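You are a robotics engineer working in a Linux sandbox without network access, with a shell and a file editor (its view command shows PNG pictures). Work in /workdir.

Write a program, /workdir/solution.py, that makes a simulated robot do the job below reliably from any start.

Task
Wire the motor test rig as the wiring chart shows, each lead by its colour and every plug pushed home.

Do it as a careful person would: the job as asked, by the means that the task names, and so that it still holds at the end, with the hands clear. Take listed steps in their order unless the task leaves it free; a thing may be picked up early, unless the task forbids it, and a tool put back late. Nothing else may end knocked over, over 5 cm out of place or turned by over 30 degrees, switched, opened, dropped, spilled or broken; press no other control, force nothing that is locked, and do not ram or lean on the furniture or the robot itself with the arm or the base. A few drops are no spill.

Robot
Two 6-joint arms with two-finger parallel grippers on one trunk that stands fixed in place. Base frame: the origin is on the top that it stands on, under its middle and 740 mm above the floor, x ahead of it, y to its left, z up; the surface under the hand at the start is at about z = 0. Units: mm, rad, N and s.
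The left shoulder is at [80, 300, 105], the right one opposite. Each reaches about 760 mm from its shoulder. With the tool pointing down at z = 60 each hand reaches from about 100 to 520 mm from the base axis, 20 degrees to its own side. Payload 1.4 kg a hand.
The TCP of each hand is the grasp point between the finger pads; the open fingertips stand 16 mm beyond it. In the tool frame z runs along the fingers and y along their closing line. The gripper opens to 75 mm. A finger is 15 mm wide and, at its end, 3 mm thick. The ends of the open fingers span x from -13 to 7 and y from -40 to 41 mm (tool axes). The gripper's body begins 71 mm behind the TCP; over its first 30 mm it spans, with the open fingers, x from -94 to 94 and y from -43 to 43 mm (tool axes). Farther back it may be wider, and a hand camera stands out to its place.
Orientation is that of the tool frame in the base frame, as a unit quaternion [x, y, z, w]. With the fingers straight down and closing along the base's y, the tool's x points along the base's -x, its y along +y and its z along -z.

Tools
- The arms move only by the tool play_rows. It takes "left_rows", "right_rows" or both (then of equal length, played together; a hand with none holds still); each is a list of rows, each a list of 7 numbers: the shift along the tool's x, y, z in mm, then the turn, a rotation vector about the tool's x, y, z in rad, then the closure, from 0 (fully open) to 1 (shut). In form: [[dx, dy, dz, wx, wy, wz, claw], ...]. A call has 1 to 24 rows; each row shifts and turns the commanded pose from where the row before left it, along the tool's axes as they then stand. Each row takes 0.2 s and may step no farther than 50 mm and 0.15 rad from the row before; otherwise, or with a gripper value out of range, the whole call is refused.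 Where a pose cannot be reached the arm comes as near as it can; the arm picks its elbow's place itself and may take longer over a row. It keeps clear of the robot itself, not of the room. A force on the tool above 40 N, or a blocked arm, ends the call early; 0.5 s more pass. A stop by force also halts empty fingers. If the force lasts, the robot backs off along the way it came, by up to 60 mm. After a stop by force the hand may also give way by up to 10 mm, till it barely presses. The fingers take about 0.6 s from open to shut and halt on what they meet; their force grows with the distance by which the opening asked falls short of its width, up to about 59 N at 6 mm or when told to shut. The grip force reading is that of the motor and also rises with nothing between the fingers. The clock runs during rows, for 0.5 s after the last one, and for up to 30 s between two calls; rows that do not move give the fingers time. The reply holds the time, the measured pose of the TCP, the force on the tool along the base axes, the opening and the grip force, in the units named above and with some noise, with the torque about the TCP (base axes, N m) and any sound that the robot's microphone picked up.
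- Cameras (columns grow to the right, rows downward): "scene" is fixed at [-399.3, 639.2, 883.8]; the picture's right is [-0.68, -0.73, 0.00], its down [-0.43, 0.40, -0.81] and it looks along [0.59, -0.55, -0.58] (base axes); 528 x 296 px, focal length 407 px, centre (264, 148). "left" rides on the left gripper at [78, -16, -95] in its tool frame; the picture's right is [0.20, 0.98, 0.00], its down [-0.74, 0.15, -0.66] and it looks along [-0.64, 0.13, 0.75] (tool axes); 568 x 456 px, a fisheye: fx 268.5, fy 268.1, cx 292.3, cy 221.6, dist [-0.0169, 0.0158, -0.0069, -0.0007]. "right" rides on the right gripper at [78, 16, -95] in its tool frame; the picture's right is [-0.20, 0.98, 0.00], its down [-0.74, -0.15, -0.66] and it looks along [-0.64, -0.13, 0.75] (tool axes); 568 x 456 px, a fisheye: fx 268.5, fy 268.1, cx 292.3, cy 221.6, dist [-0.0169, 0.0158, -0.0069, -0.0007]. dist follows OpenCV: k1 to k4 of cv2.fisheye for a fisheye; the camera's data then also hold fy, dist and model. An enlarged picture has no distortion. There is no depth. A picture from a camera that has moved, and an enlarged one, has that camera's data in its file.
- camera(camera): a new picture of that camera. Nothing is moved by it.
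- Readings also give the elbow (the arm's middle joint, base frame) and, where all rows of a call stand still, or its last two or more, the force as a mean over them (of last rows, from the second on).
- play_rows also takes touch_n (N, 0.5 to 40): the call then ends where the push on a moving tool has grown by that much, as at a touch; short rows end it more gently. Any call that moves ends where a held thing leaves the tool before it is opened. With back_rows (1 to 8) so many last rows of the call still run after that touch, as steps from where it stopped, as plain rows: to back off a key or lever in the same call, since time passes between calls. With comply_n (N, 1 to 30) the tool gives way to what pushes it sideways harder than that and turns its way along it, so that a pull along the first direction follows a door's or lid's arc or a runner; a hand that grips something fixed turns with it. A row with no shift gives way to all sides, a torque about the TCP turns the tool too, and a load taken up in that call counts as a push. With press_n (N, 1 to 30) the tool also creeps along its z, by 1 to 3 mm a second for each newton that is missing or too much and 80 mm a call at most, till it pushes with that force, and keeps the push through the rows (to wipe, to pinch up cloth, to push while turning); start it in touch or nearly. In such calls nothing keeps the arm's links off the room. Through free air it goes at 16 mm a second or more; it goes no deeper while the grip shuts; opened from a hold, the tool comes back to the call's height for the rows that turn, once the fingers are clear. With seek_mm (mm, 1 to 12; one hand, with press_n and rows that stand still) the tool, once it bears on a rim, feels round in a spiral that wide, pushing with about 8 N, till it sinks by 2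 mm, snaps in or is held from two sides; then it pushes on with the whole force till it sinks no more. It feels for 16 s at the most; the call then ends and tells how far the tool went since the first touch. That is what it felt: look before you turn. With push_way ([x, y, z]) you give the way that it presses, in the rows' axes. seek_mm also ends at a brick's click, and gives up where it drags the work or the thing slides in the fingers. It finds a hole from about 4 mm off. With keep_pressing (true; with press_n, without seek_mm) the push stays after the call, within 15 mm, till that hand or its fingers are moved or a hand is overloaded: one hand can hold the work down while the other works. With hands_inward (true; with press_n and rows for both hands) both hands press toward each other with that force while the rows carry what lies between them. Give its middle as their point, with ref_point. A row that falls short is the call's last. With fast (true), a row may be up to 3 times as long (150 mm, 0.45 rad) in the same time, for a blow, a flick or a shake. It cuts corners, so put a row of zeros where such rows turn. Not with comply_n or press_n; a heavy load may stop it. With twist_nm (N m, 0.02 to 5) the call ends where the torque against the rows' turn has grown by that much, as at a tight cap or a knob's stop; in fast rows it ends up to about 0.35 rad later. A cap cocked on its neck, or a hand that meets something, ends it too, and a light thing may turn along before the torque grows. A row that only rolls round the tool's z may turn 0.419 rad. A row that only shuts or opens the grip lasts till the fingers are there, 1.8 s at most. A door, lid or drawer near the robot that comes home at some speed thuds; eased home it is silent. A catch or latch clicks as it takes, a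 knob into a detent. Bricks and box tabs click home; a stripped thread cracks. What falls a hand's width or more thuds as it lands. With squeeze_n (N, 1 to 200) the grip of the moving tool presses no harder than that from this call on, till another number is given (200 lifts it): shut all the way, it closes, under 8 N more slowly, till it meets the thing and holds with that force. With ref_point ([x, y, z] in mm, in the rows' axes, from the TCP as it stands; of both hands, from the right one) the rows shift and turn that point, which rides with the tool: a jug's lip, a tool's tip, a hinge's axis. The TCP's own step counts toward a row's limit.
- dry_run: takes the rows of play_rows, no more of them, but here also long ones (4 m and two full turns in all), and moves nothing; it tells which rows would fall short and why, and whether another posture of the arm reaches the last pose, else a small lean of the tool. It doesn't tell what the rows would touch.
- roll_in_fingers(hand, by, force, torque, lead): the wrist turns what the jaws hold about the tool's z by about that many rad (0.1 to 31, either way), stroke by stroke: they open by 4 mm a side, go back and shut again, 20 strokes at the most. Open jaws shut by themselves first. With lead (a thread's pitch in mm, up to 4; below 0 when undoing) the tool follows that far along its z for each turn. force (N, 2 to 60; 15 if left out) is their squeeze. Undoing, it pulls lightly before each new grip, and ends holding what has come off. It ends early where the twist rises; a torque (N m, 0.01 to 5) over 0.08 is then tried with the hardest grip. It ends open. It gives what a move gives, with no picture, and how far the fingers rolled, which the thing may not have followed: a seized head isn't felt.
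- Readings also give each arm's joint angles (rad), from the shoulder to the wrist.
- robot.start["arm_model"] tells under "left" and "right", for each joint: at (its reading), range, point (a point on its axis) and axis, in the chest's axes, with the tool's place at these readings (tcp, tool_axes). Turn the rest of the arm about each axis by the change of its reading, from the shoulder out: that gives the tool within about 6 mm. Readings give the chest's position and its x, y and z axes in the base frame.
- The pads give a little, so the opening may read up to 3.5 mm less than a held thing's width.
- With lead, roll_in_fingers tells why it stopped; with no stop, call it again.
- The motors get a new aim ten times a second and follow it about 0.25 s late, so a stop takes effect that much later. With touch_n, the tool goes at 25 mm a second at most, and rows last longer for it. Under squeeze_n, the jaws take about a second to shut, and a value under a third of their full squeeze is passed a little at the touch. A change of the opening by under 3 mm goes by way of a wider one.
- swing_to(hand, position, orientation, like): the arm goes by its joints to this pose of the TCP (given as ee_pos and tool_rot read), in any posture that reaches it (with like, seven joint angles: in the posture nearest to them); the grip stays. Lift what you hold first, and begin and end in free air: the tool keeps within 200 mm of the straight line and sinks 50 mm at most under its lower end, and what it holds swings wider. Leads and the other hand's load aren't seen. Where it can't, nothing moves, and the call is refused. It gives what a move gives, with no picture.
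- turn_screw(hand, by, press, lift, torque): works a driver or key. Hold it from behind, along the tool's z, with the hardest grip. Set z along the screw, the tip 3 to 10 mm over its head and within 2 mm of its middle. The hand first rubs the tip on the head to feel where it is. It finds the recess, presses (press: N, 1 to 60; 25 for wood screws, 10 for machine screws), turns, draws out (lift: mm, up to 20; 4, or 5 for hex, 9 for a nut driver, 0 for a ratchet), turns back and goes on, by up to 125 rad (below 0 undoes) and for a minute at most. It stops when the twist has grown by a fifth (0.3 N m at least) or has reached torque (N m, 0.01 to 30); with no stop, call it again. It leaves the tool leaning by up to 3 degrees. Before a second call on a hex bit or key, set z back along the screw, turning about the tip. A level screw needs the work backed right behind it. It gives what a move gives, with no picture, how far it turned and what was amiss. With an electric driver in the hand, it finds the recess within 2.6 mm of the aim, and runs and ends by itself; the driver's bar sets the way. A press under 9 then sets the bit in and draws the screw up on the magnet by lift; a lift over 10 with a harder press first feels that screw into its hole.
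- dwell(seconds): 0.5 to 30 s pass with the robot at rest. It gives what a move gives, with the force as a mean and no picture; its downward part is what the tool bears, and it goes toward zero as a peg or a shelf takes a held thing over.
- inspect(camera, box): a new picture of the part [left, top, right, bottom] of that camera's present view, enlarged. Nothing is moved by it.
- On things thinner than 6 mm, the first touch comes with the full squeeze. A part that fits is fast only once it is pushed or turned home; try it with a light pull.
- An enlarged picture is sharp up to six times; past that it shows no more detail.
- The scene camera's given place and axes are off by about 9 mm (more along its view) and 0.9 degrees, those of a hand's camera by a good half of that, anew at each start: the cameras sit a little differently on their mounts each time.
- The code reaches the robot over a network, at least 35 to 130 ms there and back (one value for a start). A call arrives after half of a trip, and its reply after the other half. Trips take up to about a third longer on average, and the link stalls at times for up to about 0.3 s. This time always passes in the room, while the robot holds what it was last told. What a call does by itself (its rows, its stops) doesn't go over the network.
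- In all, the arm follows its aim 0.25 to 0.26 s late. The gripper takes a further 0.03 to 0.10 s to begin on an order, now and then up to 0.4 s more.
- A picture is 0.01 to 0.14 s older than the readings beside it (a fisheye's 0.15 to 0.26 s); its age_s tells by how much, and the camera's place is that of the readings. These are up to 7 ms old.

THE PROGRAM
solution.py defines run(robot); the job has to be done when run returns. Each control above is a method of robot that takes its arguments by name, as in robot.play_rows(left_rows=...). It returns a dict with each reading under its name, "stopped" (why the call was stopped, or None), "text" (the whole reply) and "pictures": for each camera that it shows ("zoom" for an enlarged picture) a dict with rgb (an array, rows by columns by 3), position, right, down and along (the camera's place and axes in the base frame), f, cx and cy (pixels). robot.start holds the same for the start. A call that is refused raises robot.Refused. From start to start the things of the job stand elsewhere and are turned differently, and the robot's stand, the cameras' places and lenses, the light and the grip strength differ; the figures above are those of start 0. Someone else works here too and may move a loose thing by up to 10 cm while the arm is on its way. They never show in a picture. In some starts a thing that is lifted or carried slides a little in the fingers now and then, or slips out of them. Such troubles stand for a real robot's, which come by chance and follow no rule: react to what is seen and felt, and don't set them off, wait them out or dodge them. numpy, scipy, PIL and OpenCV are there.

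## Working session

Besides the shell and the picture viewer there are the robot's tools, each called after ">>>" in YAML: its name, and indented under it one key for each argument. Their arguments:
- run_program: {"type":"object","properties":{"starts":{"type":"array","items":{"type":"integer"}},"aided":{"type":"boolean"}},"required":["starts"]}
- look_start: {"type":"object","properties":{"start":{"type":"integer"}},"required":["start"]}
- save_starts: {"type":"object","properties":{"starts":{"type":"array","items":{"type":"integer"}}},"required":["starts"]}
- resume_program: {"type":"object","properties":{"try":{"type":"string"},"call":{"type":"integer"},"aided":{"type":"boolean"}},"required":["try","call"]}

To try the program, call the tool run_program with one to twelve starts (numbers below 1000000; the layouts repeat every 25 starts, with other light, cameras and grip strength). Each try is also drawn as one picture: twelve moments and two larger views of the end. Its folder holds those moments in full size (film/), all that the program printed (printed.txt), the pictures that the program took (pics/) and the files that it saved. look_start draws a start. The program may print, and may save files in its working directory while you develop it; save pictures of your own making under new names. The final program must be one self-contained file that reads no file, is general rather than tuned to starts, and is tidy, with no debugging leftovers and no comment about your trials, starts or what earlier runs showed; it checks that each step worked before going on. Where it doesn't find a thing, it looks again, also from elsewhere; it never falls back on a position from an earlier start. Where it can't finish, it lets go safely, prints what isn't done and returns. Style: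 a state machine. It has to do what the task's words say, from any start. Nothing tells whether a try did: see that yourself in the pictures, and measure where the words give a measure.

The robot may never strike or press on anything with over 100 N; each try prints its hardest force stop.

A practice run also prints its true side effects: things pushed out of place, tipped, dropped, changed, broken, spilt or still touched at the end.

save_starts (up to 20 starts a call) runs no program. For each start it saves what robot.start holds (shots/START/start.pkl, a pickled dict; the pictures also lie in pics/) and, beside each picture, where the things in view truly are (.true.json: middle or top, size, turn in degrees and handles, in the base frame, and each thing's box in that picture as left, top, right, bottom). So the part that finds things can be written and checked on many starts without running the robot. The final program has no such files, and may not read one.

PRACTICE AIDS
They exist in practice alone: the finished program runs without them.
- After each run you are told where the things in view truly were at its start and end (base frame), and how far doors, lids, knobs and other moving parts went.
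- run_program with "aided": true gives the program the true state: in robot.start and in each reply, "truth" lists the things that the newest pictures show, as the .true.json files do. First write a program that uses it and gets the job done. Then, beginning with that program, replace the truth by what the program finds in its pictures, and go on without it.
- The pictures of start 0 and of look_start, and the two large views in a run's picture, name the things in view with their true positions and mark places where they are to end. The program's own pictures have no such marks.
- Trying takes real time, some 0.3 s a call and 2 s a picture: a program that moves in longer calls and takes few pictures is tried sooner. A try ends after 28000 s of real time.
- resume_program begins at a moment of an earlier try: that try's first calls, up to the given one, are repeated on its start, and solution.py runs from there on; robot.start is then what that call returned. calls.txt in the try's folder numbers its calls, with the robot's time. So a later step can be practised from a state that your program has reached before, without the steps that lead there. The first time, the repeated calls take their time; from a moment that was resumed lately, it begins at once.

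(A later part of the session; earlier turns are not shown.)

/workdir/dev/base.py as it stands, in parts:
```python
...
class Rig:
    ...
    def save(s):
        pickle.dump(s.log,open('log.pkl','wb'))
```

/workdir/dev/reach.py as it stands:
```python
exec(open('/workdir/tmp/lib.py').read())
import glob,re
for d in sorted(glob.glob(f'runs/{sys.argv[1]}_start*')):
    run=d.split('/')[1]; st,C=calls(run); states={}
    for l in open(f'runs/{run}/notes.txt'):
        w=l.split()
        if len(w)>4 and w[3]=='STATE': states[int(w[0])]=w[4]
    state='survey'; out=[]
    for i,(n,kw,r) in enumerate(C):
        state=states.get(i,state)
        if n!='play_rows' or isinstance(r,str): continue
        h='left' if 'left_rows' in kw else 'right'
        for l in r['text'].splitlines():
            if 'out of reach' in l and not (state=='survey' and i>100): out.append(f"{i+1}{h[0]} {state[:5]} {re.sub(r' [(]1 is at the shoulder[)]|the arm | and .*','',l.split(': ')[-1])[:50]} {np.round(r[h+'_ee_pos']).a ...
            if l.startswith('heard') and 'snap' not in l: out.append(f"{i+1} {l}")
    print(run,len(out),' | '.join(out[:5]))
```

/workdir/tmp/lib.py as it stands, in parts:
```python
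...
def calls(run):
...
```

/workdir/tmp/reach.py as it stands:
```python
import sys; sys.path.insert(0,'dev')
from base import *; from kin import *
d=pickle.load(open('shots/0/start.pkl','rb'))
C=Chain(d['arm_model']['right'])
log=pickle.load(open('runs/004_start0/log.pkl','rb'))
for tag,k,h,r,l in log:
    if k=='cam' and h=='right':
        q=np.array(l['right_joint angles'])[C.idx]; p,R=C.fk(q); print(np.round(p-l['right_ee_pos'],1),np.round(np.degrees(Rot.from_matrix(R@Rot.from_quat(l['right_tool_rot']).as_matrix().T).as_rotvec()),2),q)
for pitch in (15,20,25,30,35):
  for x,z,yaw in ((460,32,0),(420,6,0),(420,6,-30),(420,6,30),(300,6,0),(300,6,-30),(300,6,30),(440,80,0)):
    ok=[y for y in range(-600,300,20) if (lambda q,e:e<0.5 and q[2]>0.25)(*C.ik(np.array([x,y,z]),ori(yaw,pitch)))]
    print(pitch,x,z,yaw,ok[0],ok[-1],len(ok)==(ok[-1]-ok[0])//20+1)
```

>>> run_program:
  starts: [12,13,14,15,16,17,18,19,20,21,22,23]
  aided: true

```text
start 12: the program ran to its end; ended at 1247 s after 924 calls; force stops 0; side effects: none; picture: runs/018_start12/film.png
truly, at the start (base frame, mm): red lead middle [291.0, -46.0, 3.0]; red plug middle [393.0, 10.0, 6.0], turned -64.0 degrees; red plug middle [419.0, -44.0, 6.0], turned -64.0 degrees; black lead middle [186.0, 183.0, 3.0]; black plug middle [302.0, 139.0, 6.0], turned -125.0 degrees; black plug middle [267.0, 89.0, 6.0], turned -125.0 degrees; orange lead middle [300.0, -142.0, 3.0]; orange plug middle [357.0, -71.0, 6.0], turned -58.0 degrees; orange plug middle [389.0, -122.0, 6.0], turned -58.0 degrees; yellow lead middle [294.0, -504.0, 3.0]; yellow plug middle [406.0, -478.0, 6.0], turned -92.0 degrees; yellow plug middle [403.0, -538.0, 6.0], turned -92.0 degrees; blue lead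 middle [292.0, -218.0, 3.0]; blue plug middle [407.0, -175.0, 6.0], turned -91.0 degrees; blue plug middle [406.0, -235.0, 6.0], turned -90.0 degrees; green lead middle [264.0, -311.0, 3.0]
truly, at the end (base frame, mm): red lead middle [352.0, 22.0, 22.0]; red plug middle [434.0, 145.0, 46.0], turned -90.0 degrees; red plug middle [434.0, -121.0, 46.0], turned -90.0 degrees; black lead middle [337.0, -27.0, 23.0]; black plug middle [434.0, 105.0, 46.0], turned -90.0 degrees; black plug middle [434.0, -161.0, 46.0], turned -90.0 degrees; orange lead middle [350.0, -25.0, 24.0]; orange plug middle [430.0, 18.0, 46.0], turned -90.0 degrees; orange plug middle [430.0, -73.0, 46.0], turned -90.0 degrees; yellow lead middle [364.0, -354.0, 26.0]; yellow plug middle [434.0, -227.0, 46.0], turned -89.0 degrees; yellow plug middle [434.0, -425.0, 46.0], turned -89.0 degrees; blue lead middle [345.0, -376.0, 34.0]; blue plug middle [433.0, -267.0, 46.0], turned 89.0 degrees; blue plug middle [434.0, -505.0, 46.0], turned 90.0 degrees; green lead middle [346.0, -375.0, 27.0]

start 13: the program ran to its end; ended at 862 s after 630 calls; force stops 0; side effects: none; picture: runs/018_start13/film.png
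truly, at the start (base frame, mm): red lead middle [249.0, 168.0, 3.0]; red plug middle [372.0, 184.0, 6.0], turned -97.0 degrees; red plug middle [365.0, 124.0, 6.0], turned -97.0 degrees; black lead middle [215.0, 327.0, 3.0]; black plug middle [338.0, 307.0, 6.0], turned -113.0 degrees; black plug middle [314.0, 252.0, 6.0], turned -113.0 degrees; orange lead middle [282.0, 29.0, 3.0]; orange plug middle [360.0, 77.0, 6.0], turned -78.0 degrees; orange plug middle [373.0, 18.0, 6.0], turned -78.0 degrees; yellow lead middle [197.0, -243.0, 4.0]; yellow plug middle [300.0, -190.0, 6.0], turned -75.0 degrees; yellow plug middle [311.0, -254.0, 6.0], turned -81.0 degrees; blue lead middle [237.0, -113.0, 3.0]; blue plug middle [337.0, -47.0, 6.0], turned -71.0 degrees; blue plug middle [356.0, -103.0, 6.0], turned -71.0 degrees; green lead middle [291.0, -208.0, 3.0]
truly, at the end (base frame, mm): red lead middle [338.0, 162.0, 23.0]; red plug middle [434.0, 295.0, 46.0], turned -90.0 degrees; red plug middle [434.0, 29.0, 46.0], turned -90.0 degrees; black lead middle [338.0, 116.0, 26.0]; black plug middle [434.0, 255.0, 46.0], turned -90.0 degrees; black plug middle [434.0, -11.0, 46.0], turned -90.0 degrees; orange lead middle [347.0, 130.0, 30.0]; orange plug middle [430.0, 167.0, 46.0], turned -90.0 degrees; orange plug middle [430.0, 77.0, 46.0], turned -90.0 degrees; yellow lead middle [337.0, -176.0, 25.0]; yellow plug middle [434.0, -77.0, 46.0], turned -90.0 degrees; yellow plug middle [434.0, -275.0, 46.0], turned -90.0 degrees; blue lead middle [347.0, -209.0, 30.0]; blue plug middle [434.0, -117.0, 46.0], turned -90.0 degrees; blue plug middle [434.0, -355.0, 46.0], turned -91.0 degrees; green lead middle [337.0, -237.0, 24.0]

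start 14: the program ran to its end; ended at 787 s after 617 calls; force stops 0; side effects: none; picture: runs/018_start14/film.png
truly, at the start (base frame, mm): red lead middle [222.0, 100.0, 3.0]; red plug middle [345.0, 81.0, 6.0], turned -113.0 degrees; red plug middle [321.0, 25.0, 6.0], turned -113.0 degrees; black lead middle [279.0, 196.0, 3.0]; black plug middle [398.0, 231.0, 6.0], turned -87.0 degrees; black plug middle [401.0, 171.0, 6.0], turned -87.0 degrees; orange lead middle [331.0, -53.0, 3.0]; orange plug middle [417.0, -23.0, 6.0], turned -90.0 degrees; orange plug middle [417.0, -83.0, 6.0], turned -90.0 degrees; yellow lead middle [215.0, -395.0, 3.0]; yellow plug middle [322.0, -354.0, 6.0], turned -84.0 degrees; yellow plug middle [328.0, -413.0, 6.0], turned -84.0 degrees; blue lead middle [250.0, -102.0, 3.0]; blue plug middle [365.0, -137.0, 6.0], turned -122.0 degrees; blue plug middle [333.0, -188.0, 6.0], turned -122.0 degrees; green lead middle [275.0, -277.0, 3.0]
truly, at the end (base frame, mm): red lead middle [341.0, 57.0, 24.0]; red plug middle [434.0, 195.0, 46.0], turned -90.0 degrees; red plug middle [434.0, -71.0, 46.0], turned -90.0 degrees; black lead middle [340.0, 29.0, 23.0]; black plug middle [434.0, 155.0, 46.0], turned -90.0 degrees; black plug middle [434.0, -111.0, 46.0], turned -90.0 degrees; orange lead middle [349.0, 21.0, 24.0]; orange plug middle [430.0, 68.0, 46.0], turned -90.0 degrees; orange plug middle [430.0, -23.0, 46.0], turned -90.0 degrees; yellow lead middle [336.0, -279.0, 25.0]; yellow plug middle [434.0, -178.0, 46.0], turned -88.0 degrees; yellow plug middle [434.0, -375.0, 46.0], turned -90.0 degrees; blue lead middle [365.0, -302.0, 39.0]; blue plug middle [434.0, -217.0, 46.0], turned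 -90.0 degrees; blue plug middle [434.0, -455.0, 46.0], turned -91.0 degrees; green lead middle [380.0, -284.0, 41.0]

start 15: the program ran to its end; ended at 945 s after 698 calls; force stops 0; side effects: none; picture: runs/018_start15/film.png
truly, at the start (base frame, mm): red lead middle [214.0, 133.0, 3.0]; red plug middle [329.0, 180.0, 6.0], turned -81.0 degrees; red plug middle [338.0, 121.0, 6.0], turned -83.0 degrees; black lead middle [236.0, 287.0, 3.0]; black plug middle [360.0, 277.0, 6.0], turned -109.0 degrees; black plug middle [340.0, 220.0, 6.0], turned -109.0 degrees; orange lead middle [295.0, 67.0, 3.0]; orange plug middle [386.0, 60.0, 6.0], turned -113.0 degrees; orange plug middle [362.0, 5.0, 6.0], turned -113.0 degrees; yellow lead middle [226.0, -307.0, 3.0]; yellow plug middle [340.0, -291.0, 6.0], turned -98.0 degrees; yellow plug middle [332.0, -351.0, 6.0], turned -98.0 degrees; blue lead middle [286.0, -73.0, 3.0]; blue plug middle [405.0, -65.0, 6.0], turned -101.0 degrees; blue plug middle [394.0, -124.0, 6.0], turned -101.0 degrees; green lead middle [213.0, -223.0, 3.0]
truly, at the end (base frame, mm): red lead middle [338.0, 157.0, 22.0]; red plug middle [434.0, 295.0, 46.0], turned -90.0 degrees; red plug middle [434.0, 29.0, 46.0], turned -91.0 degrees; black lead middle [341.0, 132.0, 27.0]; black plug middle [434.0, 255.0, 46.0], turned -90.0 degrees; black plug middle [434.0, -11.0, 46.0], turned -90.0 degrees; orange lead middle [350.0, 117.0, 25.0]; orange plug middle [430.0, 167.0, 46.0], turned -90.0 degrees; orange plug middle [430.0, 77.0, 46.0], turned -90.0 degrees; yellow lead middle [341.0, -198.0, 32.0]; yellow plug middle [434.0, -77.0, 46.0], turned -90.0 degrees; yellow plug middle [434.0, -275.0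, 46.0], turned -90.0 degrees; blue lead middle [338.0, -225.0, 30.0]; blue plug middle [434.0, -117.0, 46.0], turned -89.0 degrees; blue plug middle [434.0, -355.0, 46.0], turned -90.0 degrees; green lead middle [337.0, -231.0, 26.0]

start 16: the program ran to its end; ended at 1284 s after 895 calls; force stops 0; side effects: none; picture: runs/018_start16/film.png
truly, at the start (base frame, mm): red lead middle [265.0, 41.0, 3.0]; red plug middle [381.0, 86.0, 6.0], turned -83.0 degrees; red plug middle [389.0, 26.0, 6.0], turned -83.0 degrees; black lead middle [261.0, 129.0, 3.0]; black plug middle [373.0, 183.0, 6.0], turned -78.0 degrees; black plug middle [385.0, 124.0, 6.0], turned -78.0 degrees; orange lead middle [250.0, -35.0, 3.0]; orange plug middle [341.0, -20.0, 6.0], turned -100.0 degrees; orange plug middle [330.0, -79.0, 6.0], turned -100.0 degrees; yellow lead middle [257.0, -390.0, 3.0]; yellow plug middle [365.0, -352.0, 6.0], turned -86.0 degrees; yellow plug middle [370.0, -412.0, 6.0], turned -86.0 degrees; blue lead middle [289.0, -172.0, 3.0]; blue plug middle [405.0, -143.0, 6.0], turned -91.0 degrees; blue plug middle [404.0, -203.0, 6.0], turned -91.0 degrees; green lead middle [250.0, -284.0, 3.0]
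truly, at the end (base frame, mm): red lead middle [337.0, 62.0, 24.0]; red plug middle [434.0, 195.0, 46.0], turned -90.0 degrees; red plug middle [434.0, -71.0, 46.0], turned -90.0 degrees; black lead middle [344.0, 29.0, 25.0]; black plug middle [434.0, 155.0, 46.0], turned -90.0 degrees; black plug middle [434.0, -111.0, 46.0], turned -90.0 degrees; orange lead middle [347.0, 23.0, 30.0]; orange plug middle [430.0, 67.0, 46.0], turned -90.0 degrees; orange plug middle [430.0, -23.0, 46.0], turned -90.0 degrees; yellow lead middle [339.0, -282.0, 24.0]; yellow plug middle [434.0, -177.0, 46.0], turned -90.0 degrees; yellow plug middle [434.0, -375.0, 46.0], turned -90.0 degrees; blue lead middle [340.0, -340.0, 26.0]; blue plug middle [434.0, -217.0, 46.0], turned -90.0 degrees; blue plug middle [434.0, -455.0, 46.0], turned -90.0 degrees; green lead middle [340.0, -332.0, 21.0]

start 17: the program ran to its end; ended at 892 s after 656 calls; force stops 0; side effects: none; picture: runs/018_start17/film.png
truly, at the start (base frame, mm): red lead middle [200.0, 134.0, 3.0]; red plug middle [323.0, 114.0, 6.0], turned -113.0 degrees; red plug middle [299.0, 59.0, 6.0], turned -113.0 degrees; black lead middle [251.0, 294.0, 3.0]; black plug middle [373.0, 273.0, 6.0], turned -114.0 degrees; black plug middle [349.0, 218.0, 6.0], turned -114.0 degrees; orange lead middle [310.0, -29.0, 3.0]; orange plug middle [377.0, 34.0, 6.0], turned -66.0 degrees; orange plug middle [401.0, -21.0, 6.0], turned -66.0 degrees; yellow lead middle [302.0, -366.0, 3.0]; yellow plug middle [417.0, -367.0, 6.0], turned -106.0 degrees; yellow plug middle [401.0, -425.0, 6.0], turned -106.0 degrees; blue lead middle [299.0, -121.0, 3.0]; blue plug middle [413.0, -87.0, 6.0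], turned -88.0 degrees; blue plug middle [415.0, -147.0, 6.0], turned -88.0 degrees; green lead middle [219.0, -182.0, 3.0]
truly, at the end (base frame, mm): red lead middle [337.0, 112.0, 24.0]; red plug middle [434.0, 245.0, 46.0], turned -90.0 degrees; red plug middle [434.0, -21.0, 46.0], turned -91.0 degrees; black lead middle [340.0, 75.0, 22.0]; black plug middle [434.0, 205.0, 46.0], turned -90.0 degrees; black plug middle [434.0, -61.0, 46.0], turned -90.0 degrees; orange lead middle [350.0, 62.0, 25.0]; orange plug middle [430.0, 117.0, 46.0], turned -90.0 degrees; orange plug middle [430.0, 27.0, 46.0], turned -90.0 degrees; yellow lead middle [348.0, -253.0, 29.0]; yellow plug middle [434.0, -128.0, 46.0], turned -88.0 degrees; yellow plug middle [434.0, -325.0, 46.0], turned -89.0 degrees; blue lead middle [338.0, -290.0, 24.0]; blue plug middle [434.0, -167.0, 46.0], turned -90.0 degrees; blue plug middle [434.0, -405.0, 46.0], turned -90.0 degrees; green lead middle [337.0, -285.0, 26.0]

start 18: the program ran to its end; ended at 898 s after 655 calls; force stops 0; side effects: none; picture: runs/018_start18/film.png
truly, at the start (base frame, mm): red lead middle [267.0, 124.0, 3.0]; red plug middle [391.0, 133.0, 6.0], turned -100.0 degrees; red plug middle [380.0, 74.0, 6.0], turned -100.0 degrees; black lead middle [206.0, 211.0, 3.0]; black plug middle [320.0, 262.0, 6.0], turned -80.0 degrees; black plug middle [330.0, 203.0, 6.0], turned -80.0 degrees; orange lead middle [264.0, -14.0, 3.0]; orange plug middle [348.0, 14.0, 6.0], turned -90.0 degrees; orange plug middle [353.0, -44.0, 6.0], turned -95.0 degrees; yellow lead middle [262.0, -410.0, 3.0]; yellow plug middle [363.0, -355.0, 6.0], turned -77.0 degrees; yellow plug middle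 [377.0, -414.0, 6.0], turned -77.0 degrees; blue lead middle [248.0, -92.0, 3.0]; blue plug middle [366.0, -90.0, 6.0], turned -108.0 degrees; blue plug middle [354.0, -151.0, 6.0], turned -104.0 degrees; green lead middle [253.0, -288.0, 3.0]
truly, at the end (base frame, mm): red lead middle [341.0, 107.0, 23.0]; red plug middle [434.0, 245.0, 46.0], turned -90.0 degrees; red plug middle [434.0, -21.0, 46.0], turned -90.0 degrees; black lead middle [338.0, 78.0, 24.0]; black plug middle [434.0, 205.0, 46.0], turned -90.0 degrees; black plug middle [434.0, -61.0, 46.0], turned -91.0 degrees; orange lead middle [347.0, 73.0, 30.0]; orange plug middle [430.0, 117.0, 46.0], turned -90.0 degrees; orange plug middle [430.0, 27.0, 46.0], turned -90.0 degrees; yellow lead middle [343.0, -245.0, 24.0]; yellow plug middle [434.0, -127.0, 46.0], turned -89.0 degrees; yellow plug middle [434.0, -325.0, 46.0], turned -90.0 degrees; blue lead middle [338.0, -284.0, 24.0]; blue plug middle [434.0, -167.0, 46.0], turned -90.0 degrees; blue plug middle [434.0, -405.0, 46.0], turned -91.0 degrees; green lead middle [340.0, -281.0, 24.0]

start 19: the program ran to its end; ended at 1067 s after 754 calls; force stops 0; side effects: none; picture: runs/018_start19/film.png
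truly, at the start (base frame, mm): red lead middle [173.0, 35.0, 3.0]; red plug middle [295.0, 60.0, 6.0], turned -93.0 degrees; red plug middle [292.0, 0.0, 6.0], turned -93.0 degrees; black lead middle [257.0, 105.0, 3.0]; black plug middle [381.0, 119.0, 6.0], turned -98.0 degrees; black plug middle [373.0, 60.0, 6.0], turned -98.0 degrees; orange lead middle [244.0, -67.0, 3.0]; orange plug middle [330.0, -35.0, 6.0], turned -89.0 degrees; orange plug middle [331.0, -95.0, 6.0], turned -89.0 degrees; yellow lead middle [267.0, -380.0, 3.0]; yellow plug middle [381.0, -379.0, 6.0], turned -100.0 degrees; yellow plug middle [366.0, -437.0, 6.0], turned -105.0 degrees; blue lead middle [244.0, -197.0, 3.0]; blue plug middle [344.0, -131.0, 6.0], turned -71.0 degrees; blue plug middle [363.0, -188.0, 6.0], turned -71.0 degrees; green lead middle [211.0, -252.0, 5.0]
truly, at the end (base frame, mm): red lead middle [337.0, 60.0, 24.0]; red plug middle [434.0, 195.0, 46.0], turned -89.0 degrees; red plug middle [434.0, -71.0, 46.0], turned -90.0 degrees; black lead middle [343.0, 28.0, 24.0]; black plug middle [434.0, 155.0, 46.0], turned -90.0 degrees; black plug middle [434.0, -111.0, 46.0], turned -90.0 degrees; orange lead middle [347.0, 24.0, 31.0]; orange plug middle [430.0, 68.0, 46.0], turned -90.0 degrees; orange plug middle [430.0, -23.0, 46.0], turned -90.0 degrees; yellow lead middle [349.0, -289.0, 20.0]; yellow plug middle [434.0, -177.0, 46.0], turned -90.0 degrees; yellow plug middle [433.0, -375.0, 46.0], turned -91.0 degrees; blue lead middle [341.0, -339.0, 22.0]; blue plug middle [434.0, -217.0, 46.0], turned -90.0 degrees; blue plug middle [434.0, -455.0, 46.0], turned -90.0 degrees; green lead middle [346.0, -328.0, 31.0]

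start 20: the program ran to its end; ended at 796 s after 595 calls; force stops 0; side effects: none; picture: runs/018_start20/film.png
truly, at the start (base frame, mm): red lead middle [208.0, 38.0, 3.0]; red plug middle [331.0, 19.0, 6.0], turned -113.0 degrees; red plug middle [308.0, -36.0, 6.0], turned -113.0 degrees; black lead middle [243.0, 176.0, 3.0]; black plug middle [367.0, 191.0, 6.0], turned -97.0 degrees; black plug middle [359.0, 132.0, 6.0], turned -97.0 degrees; orange lead middle [319.0, -100.0, 3.0]; orange plug middle [410.0, -92.0, 6.0], turned -104.0 degrees; orange plug middle [396.0, -150.0, 6.0], turned -104.0 degrees; yellow lead middle [242.0, -375.0, 4.0]; yellow plug middle [348.0, -411.0, 6.0], turned -122.0 degrees; yellow plug middle [322.0, -458.0, 6.0], turned -125.0 degrees; blue lead middle [254.0, -268.0, 3.0]; blue plug middle [362.0, -215.0, 6.0], turned -78.0 degrees; blue plug middle [373.0, -274.0, 6.0], turned -78.0 degrees; green lead middle [196.0, -314.0, 4.0]
truly, at the end (base frame, mm): red lead middle [338.0, 14.0, 25.0]; red plug middle [434.0, 145.0, 46.0], turned -90.0 degrees; red plug middle [434.0, -121.0, 46.0], turned -90.0 degrees; black lead middle [340.0, -34.0, 23.0]; black plug middle [434.0, 105.0, 46.0], turned -90.0 degrees; black plug middle [434.0, -161.0, 46.0], turned -90.0 degrees; orange lead middle [350.0, -20.0, 26.0]; orange plug middle [430.0, 18.0, 46.0], turned -90.0 degrees; orange plug middle [430.0, -73.0, 46.0], turned -90.0 degrees; yellow lead middle [342.0, -338.0, 24.0]; yellow plug middle [434.0, -227.0, 46.0], turned -89.0 degrees; yellow plug middle [434.0, -425.0, 46.0], turned -90.0 degrees; blue lead middle [339.0, -380.0, 23.0]; blue plug middle [434.0, -267.0, 46.0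], turned -90.0 degrees; green lead middle [337.0, -387.0, 24.0]; green plug middle [434.0, -307.0, 46.0], turned -90.0 degrees

start 21: the program ran to its end; ended at 1020 s after 766 calls; force stops 0; side effects: none; picture: runs/018_start21/film.png
truly, at the start (base frame, mm): red lead middle [209.0, 157.0, 3.0]; red plug middle [332.0, 134.0, 6.0], turned -115.0 degrees; red plug middle [307.0, 79.0, 6.0], turned -115.0 degrees; black lead middle [274.0, 283.0, 3.0]; black plug middle [398.0, 270.0, 6.0], turned -113.0 degrees; black plug middle [374.0, 215.0, 6.0], turned -113.0 degrees; orange lead middle [284.0, -13.0, 3.0]; orange plug middle [368.0, 22.0, 6.0], turned -86.0 degrees; orange plug middle [372.0, -38.0, 6.0], turned -86.0 degrees; yellow lead middle [259.0, -317.0, 3.0]; yellow plug middle [373.0, -330.0, 6.0], turned -112.0 degrees; yellow plug middle [350.0, -386.0, 6.0], turned -112.0 degrees; blue lead middle [252.0, -142.0, 3.0]; blue plug middle [372.0, -112.0, 6.0], turned -82.0 degrees; blue plug middle [360.0, -154.0, 6.0], turned -79.0 degrees; green lead middle [295.0, -235.0, 3.0]
truly, at the end (base frame, mm): red lead middle [338.0, 114.0, 23.0]; red plug middle [434.0, 245.0, 46.0], turned -90.0 degrees; red plug middle [434.0, -21.0, 46.0], turned -90.0 degrees; black lead middle [338.0, 74.0, 22.0]; black plug middle [434.0, 205.0, 46.0], turned -90.0 degrees; black plug middle [434.0, -61.0, 46.0], turned -90.0 degrees; orange lead middle [347.0, 71.0, 31.0]; orange plug middle [430.0, 117.0, 46.0], turned -90.0 degrees; orange plug middle [430.0, 27.0, 46.0], turned -90.0 degrees; yellow lead middle [341.0, -230.0, 21.0]; yellow plug middle [434.0, -127.0, 46.0], turned -90.0 degrees; yellow plug middle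 [434.0, -325.0, 46.0], turned -90.0 degrees; blue lead middle [338.0, -286.0, 23.0]; blue plug middle [434.0, -167.0, 46.0], turned -90.0 degrees; blue plug middle [434.0, -405.0, 46.0], turned -90.0 degrees; green lead middle [351.0, -286.0, 39.0]

start 22: the program ran to its end; ended at 796 s after 600 calls; force stops 0; side effects: none; picture: runs/018_start22/film.png
truly, at the start (base frame, mm): red lead middle [257.0, 106.0, 3.0]; red plug middle [361.0, 175.0, 6.0], turned -71.0 degrees; red plug middle [381.0, 118.0, 6.0], turned -71.0 degrees; black lead middle [236.0, 296.0, 3.0]; black plug middle [360.0, 283.0, 6.0], turned -110.0 degrees; black plug middle [339.0, 227.0, 6.0], turned -110.0 degrees; orange lead middle [265.0, 12.0, 3.0]; orange plug middle [336.0, 70.0, 6.0], turned -70.0 degrees; orange plug middle [356.0, 13.0, 6.0], turned -70.0 degrees; yellow lead middle [266.0, -270.0, 3.0]; yellow plug middle [383.0, -304.0, 6.0], turned -120.0 degrees; yellow plug middle [337.0, -350.0, 6.0], turned -116.0 degrees; blue lead middle [253.0, -86.0, 3.0]; blue plug middle [359.0, -32.0, 6.0], turned -78.0 degrees; blue plug middle [372.0, -91.0, 6.0], turned -78.0 degrees; green lead middle [278.0, -248.0, 6.0]
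truly, at the end (base frame, mm): red lead middle [339.0, 155.0, 22.0]; red plug middle [434.0, 295.0, 46.0], turned -89.0 degrees; red plug middle [434.0, 29.0, 46.0], turned -90.0 degrees; black lead middle [339.0, 128.0, 25.0]; black plug middle [434.0, 255.0, 46.0], turned -90.0 degrees; black plug middle [434.0, -11.0, 46.0], turned -90.0 degrees; orange lead middle [347.0, 123.0, 30.0]; orange plug middle [430.0, 167.0, 46.0], turned -90.0 degrees; orange plug middle [430.0, 77.0, 46.0], turned -90.0 degrees; yellow lead middle [341.0, -188.0, 26.0]; yellow plug middle [434.0, -77.0, 46.0], turned -90.0 degrees; yellow plug middle [434.0, -275.0, 46.0], turned -90.0 degrees; blue lead middle [339.0, -229.0, 22.0]; blue plug middle [434.0, -117.0, 46.0], turned -90.0 degrees; blue plug middle [434.0, -355.0, 46.0], turned -90.0 degrees; green lead middle [357.0, -239.0, 27.0]

start 23: the program ran to its end; ended at 840 s after 650 calls; force stops 0; side effects: none; picture: runs/018_start23/film.png
truly, at the start (base frame, mm): red lead middle [165.0, 142.0, 3.0]; red plug middle [289.0, 152.0, 6.0], turned -99.0 degrees; red plug middle [279.0, 93.0, 6.0], turned -99.0 degrees; black lead middle [209.0, 288.0, 3.0]; black plug middle [334.0, 290.0, 6.0], turned -103.0 degrees; black plug middle [320.0, 232.0, 6.0], turned -103.0 degrees; orange lead middle [239.0, 25.0, 4.0]; orange plug middle [329.0, 48.0, 6.0], turned -95.0 degrees; orange plug middle [321.0, -12.0, 6.0], turned -94.0 degrees; yellow lead middle [281.0, -362.0, 3.0]; yellow plug middle [365.0, -285.0, 6.0], turned -63.0 degrees; yellow plug middle [393.0, -338.0, 6.0], turned -63.0 degrees; blue lead middle [295.0, -14.0, 3.0]; blue plug middle [409.0, 15.0, 6.0], turned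 -91.0 degrees; blue plug middle [411.0, -45.0, 6.0], turned -92.0 degrees; green lead middle [311.0, -223.0, 3.0]
truly, at the end (base frame, mm): red lead middle [338.0, 161.0, 22.0]; red plug middle [434.0, 295.0, 46.0], turned -89.0 degrees; red plug middle [434.0, 29.0, 46.0], turned -90.0 degrees; black lead middle [337.0, 121.0, 25.0]; black plug middle [434.0, 255.0, 46.0], turned -90.0 degrees; black plug middle [434.0, -11.0, 46.0], turned -90.0 degrees; orange lead middle [347.0, 122.0, 29.0]; orange plug middle [430.0, 168.0, 46.0], turned -90.0 degrees; orange plug middle [430.0, 77.0, 46.0], turned -90.0 degrees; yellow lead middle [339.0, -188.0, 24.0]; yellow plug middle [434.0, -77.0, 46.0], turned -90.0 degrees; yellow plug middle [434.0, -275.0, 46.0], turned -90.0 degrees; blue lead middle [337.0, -234.0, 26.0]; blue plug middle [434.0, -117.0, 46.0], turned -90.0 degrees; blue plug middle [434.0, -355.0, 46.0], turned -90.0 degrees; green lead middle [343.0, -226.0, 21.0]
```

```bash
cd /workdir; cp -r src old/src_v23; for k in $(seq 12 23); do echo "$k: $(cat runs/018_start$k/printed.txt | head -3) EXC=$(grep -c EXC runs/018_start$k/notes.txt) $(grep -o 'STATE [a-z_]*' runs/018_start$k/notes.txt | sort | uniq -c | awk '$3~/^(approach|set_down|unplug|push_again|search|put_back|let_go|push|release|survey)$/{printf "%s=%s ",$3,$1}')"; done; python3 dev/reach.py 018 | cut -c1-260
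```

```text
12:  EXC=0 approach=20 let_go=8 push=17 release=14 set_down=8 survey=2 unplug=2 
13:  EXC=0 approach=14 let_go=2 push=12 release=12 set_down=2 survey=2 
14:  EXC=0 approach=13 let_go=1 push=12 release=12 set_down=1 survey=2 
15:  EXC=0 approach=14 let_go=2 push=13 push_again=1 release=13 set_down=2 survey=2 unplug=1 
16:  EXC=0 approach=22 let_go=10 push=13 put_back=5 release=13 set_down=5 survey=2 unplug=1 
17:  EXC=0 approach=14 let_go=2 push=13 release=12 set_down=2 survey=2 
18:  EXC=0 approach=14 let_go=2 push=12 release=12 set_down=2 survey=2 
19:  EXC=0 approach=16 let_go=4 push=13 release=13 set_down=4 survey=2 unplug=1 
20:  EXC=0 approach=13 let_go=1 push=12 release=12 set_down=1 survey=2 
21:  EXC=0 approach=18 let_go=6 push=13 release=13 set_down=6 survey=2 unplug=1 
22:  EXC=0 approach=13 let_go=1 push=12 release=12 set_down=1 survey=2 
23:  EXC=0 approach=14 let_go=2 push=12 release=12 search=1 set_down=2 survey=2 
018_start12 2 413 heard: pop | 771 heard: pop
018_start13 0 
018_start14 0 
018_start15 1 390 heard: pop
018_start16 11 286l carry joint 4 at its end; short by 13.0 mm [341, -94, 95] | 287l carry joint 4 at its end; short by 5.0 mm [339, -97, 92] | 311l carry joint 4 at its end; short by 14.0 mm [340, -94, 94] | 312l carry joint 4 at its end; short by 6.0 mm [337
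018_start17 0 
018_start18 0 
018_start19 2 440r carry joint 4 at its end; short by 5.0 mm [342, 58, 94] | 508 heard: pop
018_start20 0 
018_start21 1 294 heard: pop
018_start22 0 
018_start23 0 
```

View /workdir/runs/018_start12/film.png

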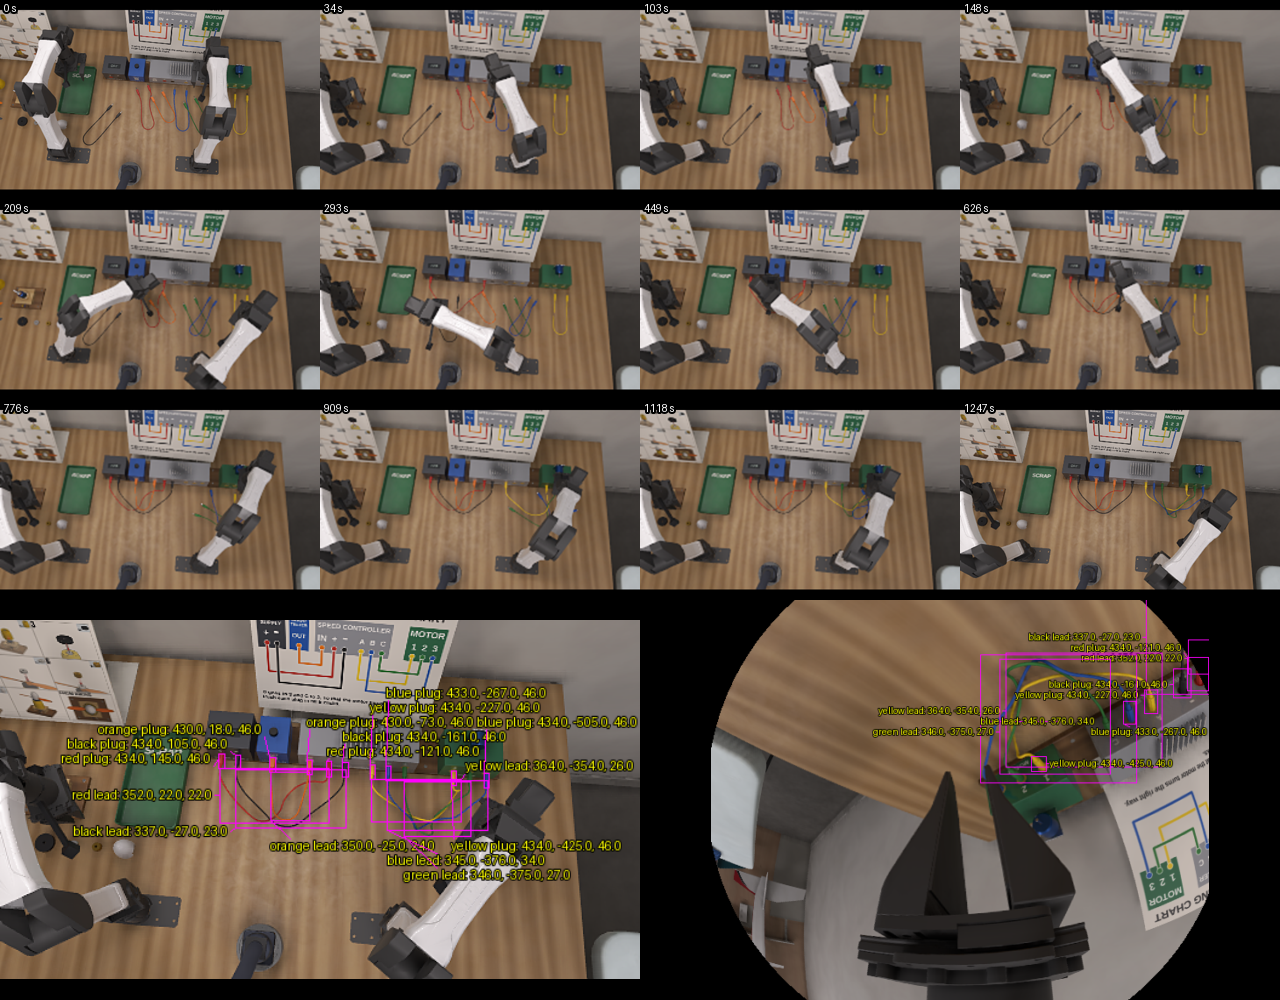

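```bash
cd /workdir; cat > dev/final_sheet.py <<'E'
# last close-up of chosen jacks for each start: final_sheet.py RUN out.png [jack,jack..]
import sys,glob,os,re
from PIL import Image, ImageDraw
runs=sorted(glob.glob(f'/workdir/runs/{sys.argv[1]}_start*'),key=lambda r:int(r.split('start')[1])); jacks=sys.argv[3].split(',')
S=130; W=Image.new('RGB',(S*len(runs),S*len(jacks)))
for i,r in enumerate(runs):
    files=sorted((f for f in glob.glob(r+'/pics/*.png') if not os.path.basename(f).startswith('000')),key=lambda f:int(os.path.basename(f).split('_')[0]))
    nums=[int(l.split()[0]) for l in open(r+'/calls.txt') if l.split()[-1] in('camera','inspect')]; fs=dict(zip(nums,files))
    for j,jack in enumerate(jacks):
        n=[int(l.split()[0]) for l in open(r+'/notes.txt') if f'seated {jack} ' in l][-1]
        im=Image.open(fs[n]).convert('RGB').rotate(180).resize((S,S),Image.LANCZOS); ImageDraw.Draw(im).text((2,2),r.split('start')[1],fill=(255,255,0)); W.paste(im,(i*S,j*S))
W.save(sys.argv[2])
E
python3 dev/final_sheet.py 018 tmp/a.png "controller C,motor 2,controller B,motor 3"; python3 dev/att.py 018_start16 018_start12 018_start21 | cut -c1-190
```

```text
== 018_start16
  53 r blu m3   (-29,-398,6) h-1 s-1 0.9 w0@-20 out8 W9.9 push release gap-0.8 0.0 
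  94 r blu cB   (-54,-367,6) h51 s-1 0.9 w0@-20  W9.9 push release gap-0.7 0.0 
 131 r yel cA   (-69,-546,6) h4 s-1 0.9 w0@-20  W9.9 push release gap-0.8 0.0 
 182 l red s+   (-53,-107,6) h8 s-1 0.9 w0@-20  W9.9 push release gap-0.8 0.0 
 220 l red c+   (-44,-171,6) h-23 s0 0.9 w1@-20  W9.9 push release gap-0.8 0.0 
 272 l bla c-   (-49,-69,5) h12 s0 0.8 w0@-20  W9.9 put_back let_go  
 297 l bla c-   (-52,-64,6) h34 s-1 0.9 w0@-20  W9.9 put_back let_go  
 322 l bla c-   (-59,-62,6) h49 s0 0.9 w1@-20  W10.5 put_back let_go  
 347 l bla c-   (-61,-64,6) h54 s-1 0.8 w1@-20  W10.3 put_back let_go  
 371 l bla c-   (-63,-68,6) h57 s-1 0.9 w2@-20  W10.3 put_back let_go  
 398 r bla c-   (-66,-68,6) h57 s-1 0.9 w0@-20  W10.3 push release gap-0.7 0.0 
 445 l bla s-   (-37,8,5) h52 s0 0.8 w14cable*@-50 out55 W1.5 set_down ->(-55,-100) let_go  
 469 l bla s-   (-11,-49,6) h26 s0 0.9 w1@-20  W9.9 push release gap-0.8 0.0 
 517 r gre m2   (-77,-506,6) h2 s0 0.9 w0@-20  W9.9 push release gap-0.6 0.0 
 556 r yel m1   (-42,-655,6) h-47 s-12 0.9 w24cable*@-59 out57 W2.1 set_down ->(-55,-540) let_go  
 582 r yel m1   (-53,-552,6) h-17 s-1 0.9 w0@-20  W9.9 push release gap-0.7 0.0 
        controller B [0.05 0. ] 0.74 213 yaw 0 1.0
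 647 r ora N    (-102,-277,6) h-10 s0 0.8 w0*@-19  W10.7 set_down ->(-130,-310) let_go  
 671 r ora N    (-129,-316,6) h-18 s0 0.8 w0*@-19  W10.9 set_down ->(-155,-280) let_go  
 698 l ora tOUT (-113,-222,6) h-12 s0 0.9 w2@-19 out29 W10.9 push release gap-0.8 0.0 
 742 l ora cIN  (-151,-286,6) h-80 s0 0.9 w3@-19  W10.9 push release gap-0.9 0.0 
 783 r gre cC   (-33,-401,6) h48 s-1 0.9 w0@-20  W9.9 push release gap-0.6 0.0 
 821 r blu cB   (-112,-368,8) h39 s-2 0.9 w0@-20  W10.5 push release gap-0.8 0.0 
     854 inspect
        motor 3 [0.35 0. ] 0.78 58 yaw 0 1.0
        motor 2 [0.2 0. ] 0.57 70 yaw 0 1.0
        motor 1 [-0.1 0. ] 0.73 66 yaw 0 1.0
        controller C [0.5 0. ] 0.55 91 yaw 0 1.0
        controller B [0.05 0. ] 0.76 100 yaw 0 1.0
        controller A [-0.1 0. ] 0.73 95 yaw 0 1.0
        controller - [0.05 0.5 ] 0.78 119 yaw 0 1.0
        controller + [-0.1 0.5] 0.73 133 yaw 0 1.0
        controller IN [-0.25 0. ] 0.84 136 yaw 0 1.0
        tester OUT [-0.4 0. ] 0.81 111 yaw 0 1.0
        supply - [0.2 0. ] 0.75 76 yaw 0 0.93
        supply + [-0.4 0. ] 0.73 68 yaw 0 1.0
== 018_start12
  47 r blu N    (-27,-380,6) h-1 s-1 0.9 w0*@-20  W10.0 set_down ->(-80,-520) let_go  
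  71 r blu N    (-27,-318,6) h21 s0 0.9 w0*@-20  W10.0 set_down ->(-55,-490) let_go  
 101 r red c+   (-16,-184,6) h26 s0 0.9 w2@-20  W10.0 push release gap-0.7 0.0 
 145 l red s+   (-43,-130,6) h25 s0 0.9 w0@-20  W10.0 push release gap-0.7 0.0 
 186 l bla N    (-169,-61,7) h-35 s-2 0.8 w0*@-20  W10.0 set_down ->(-80,-140) let_go  
 216 l bla s-   (-124,2,6) h27 s0 0.8 w0@-20 out31 W10.0 push release gap-0.8 0.0 
 257 r bla c-   (-72,-150,6) h-18 s-1 0.8 w0@-20  W10.0 push release gap-0.8 0.0 
 299 r ora tOUT (-94,-200,6) h40 s0 0.8 w1@-19 out26 W10.7 push push push push release gap-0.8 0.0 
        controller + [0.65 0. ] 0.73 302 yaw 0 1.0
 424 r red c+   (-148,-271,8) h-42 s1 0.9 w1@-20 out39 W10.4 push release gap-0.7 0.0 
 465 r ora cIN  (-49,-255,6) h-35 s1 0.9 w2@-19 out30 W11.1 push release gap-0.9 0.0 
 504 r gre N    (-102,-371,6) h26 s0 0.9 w0*@-20  W10.0 set_down ->(-130,-380) let_go  
 530 r blu N    (-72,-530,6) h-30 s-1 0.9 w0*@-20  W9.6 set_down ->(-80,-720) let_go  
 554 r yel cA   (-28,-624,6) h-2 s0 0.9 w0@-20  W9.6 push release gap-0.7 0.0 
 592 r yel m1   (-63,-629,6) h-55 s-1 0.9 w1@-20  W10.0 push release gap-0.7 0.0 
 630 r gre m2   (-95,-461,6) h62 s-1 0.9 w0@-20  W10.0 push release gap-0.6 0.0 
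 673 r gre cC   (-117,-399,6) h61 s0 0.9 w0@-20  W10.0 push release gap-0.5 0.0 
 716 r blu m3   (-109,-704,6) h-73 s-1 0.9 w0@-20  W10.0 push release gap-0.8 0.0 
        motor 1 [-0.25 0. ] 0.73 101 yaw 0 1.0
 783 r yel m1   (-140,-364,8) h81 s1 0.9 w1@-20  W10.4 push release gap-0.8 0.0 
 824 r blu cB   (-9,-559,5) h24 s-10 0.9 w26cable*@-79 out96 W1.9 set_down ->(-55,-490) let_go  
 849 r blu cB   (-66,-519,7) h55 s-17 0.9 w3@-18  W9.6 push release gap-0.8 0.0 
     883 inspect
        motor 3 [0.05 0.5 ] 0.78 58 yaw 0 1.0
        motor 2 [0.5 0. ] 0.55 79 yaw 0 1.0
        motor 1 [0.05 0. ] 0.72 74 yaw 0 1.0
        controller C [-0.4 -0.5] 0.54 88 yaw 0 1.0
        controller B [-0.4 0. ] 0.75 99 yaw 0 1.0
        controller A [-0.1 0. ] 0.75 105 yaw 0 1.0
        controller - [0.05 0.5 ] 0.76 123 yaw 0 0.99
        controller + [-0.1 0. ] 0.73 142 yaw 0 1.0
        controller IN [-0.25 0.5 ] 0.86 123 yaw 0 1.0
        tester OUT [0.05 0. ] 0.8 135 yaw 0 1.0
        supply - [0.5 0. ] 0.78 80 yaw 0 0.97
        supply + [ 0.2 -0.5] 0.73 63 yaw 0 1.0
== 018_start21
  53 r blu m3   (-74,-397,6) h11 s-1 0.9 w0@-20  W9.9 push release gap-0.8 0.0 
  92 r blu cB   (-97,-386,6) h55 s0 0.9 w0@-20  W9.9 push release gap-0.7 0.0 
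 133 r yel cA   (-62,-579,6) h-17 s-1 0.9 w0@-20  W9.9 push release gap-0.7 0.0 
 170 r ora N    (-60,-282,6) h3 s0 0.9 w0*@-19  W10.9 set_down ->(-105,-320) let_go  
 194 r gre m2   (-23,-499,6) h-41 s-1 0.9 w2@-20  W9.9 push release gap-0.6 0.0 
 239 r gre cC   (-22,-473,6) h46 s-1 0.9 w0@-20  W9.9 push release gap-0.5 0.0 
        motor 2 [0.65 0. ] 0.57 102 yaw 0 1.0
 306 r yel m1   (-62,-642,6) h-58 s0 0.9 w2@-20 out30 W9.9 push release gap-0.8 0.0 
 349 r gre m2   (-101,-635,6) h-43 s-1 0.9 w0@-20  W9.9 push release gap-0.6 0.0 
 392 l red N    (-128,-170,6) h-24 s-1 0.9 w0*@-20  W9.9 set_down ->(-80,-180) let_go  
 416 l red N    (-100,-112,6) h-7 s-1 0.9 w0*@-20  W9.9 set_down ->(-55,-80) let_go  
 440 l ora N    (-64,-223,6) h7 s-1 0.9 w0*@-19  W10.9 set_down ->(-80,-110) let_go  
 464 l red c+   (-77,-181,6) h-10 s-1 0.9 w0@-20  W9.9 push release gap-0.7 0.0 
 502 l red s+   (-51,-75,6) h24 s0 0.9 w0@-20  W9.9 push release gap-0.7 0.0 
 546 l ora cIN  (-114,-288,7) h-33 s-4 0.9 w0@-18  W10.9 push release gap-0.8 0.0 
 587 l bla c-   (-60,-34,5) h-23 s0 0.9 w5@-20 out39 W9.9 push release gap-0.8 0.0 
 628 l bla s-   (-36,21,6) h60 s-1 0.9 w13cable*@-61 out58 W1.9 set_down ->(-55,-160) let_go  
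 652 l bla s-   (-53,-155,5) h-2 s0 0.8 w0@-20 out37 W9.9 push release gap-0.8 0.0 
 692 l ora tOUT (-61,-92,6) h42 s-1 0.9 w0@-19  W10.9 push release gap-0.8 0.0 
     725 inspect
        supply + [-0.25 0. ] 0.75 71 yaw 0 1.0
        supply - [0.2 0. ] 0.78 82 yaw 0 0.99
        tester OUT [0.05 0. ] 0.8 100 yaw 0 1.0
        controller IN [-0.1 0. ] 0.85 145 yaw 0 1.0
        controller + [0.05 0.5 ] 0.74 127 yaw 0 1.0
        controller - [0.35 0. ] 0.74 114 yaw 0 1.0
        controller A [-0.1 0. ] 0.71 96 yaw 0 1.0
        controller B [0.05 0. ] 0.74 99 yaw 0 1.0
        controller C [0.05 0. ] 0.55 88 yaw 0 1.0
        motor 1 [-0.1 0. ] 0.76 66 yaw 0 1.0
        motor 2 [0.65 0. ] 0.56 64 yaw 0 1.0
        motor 3 [0.05 0. ] 0.77 57 yaw 0 1.0
```

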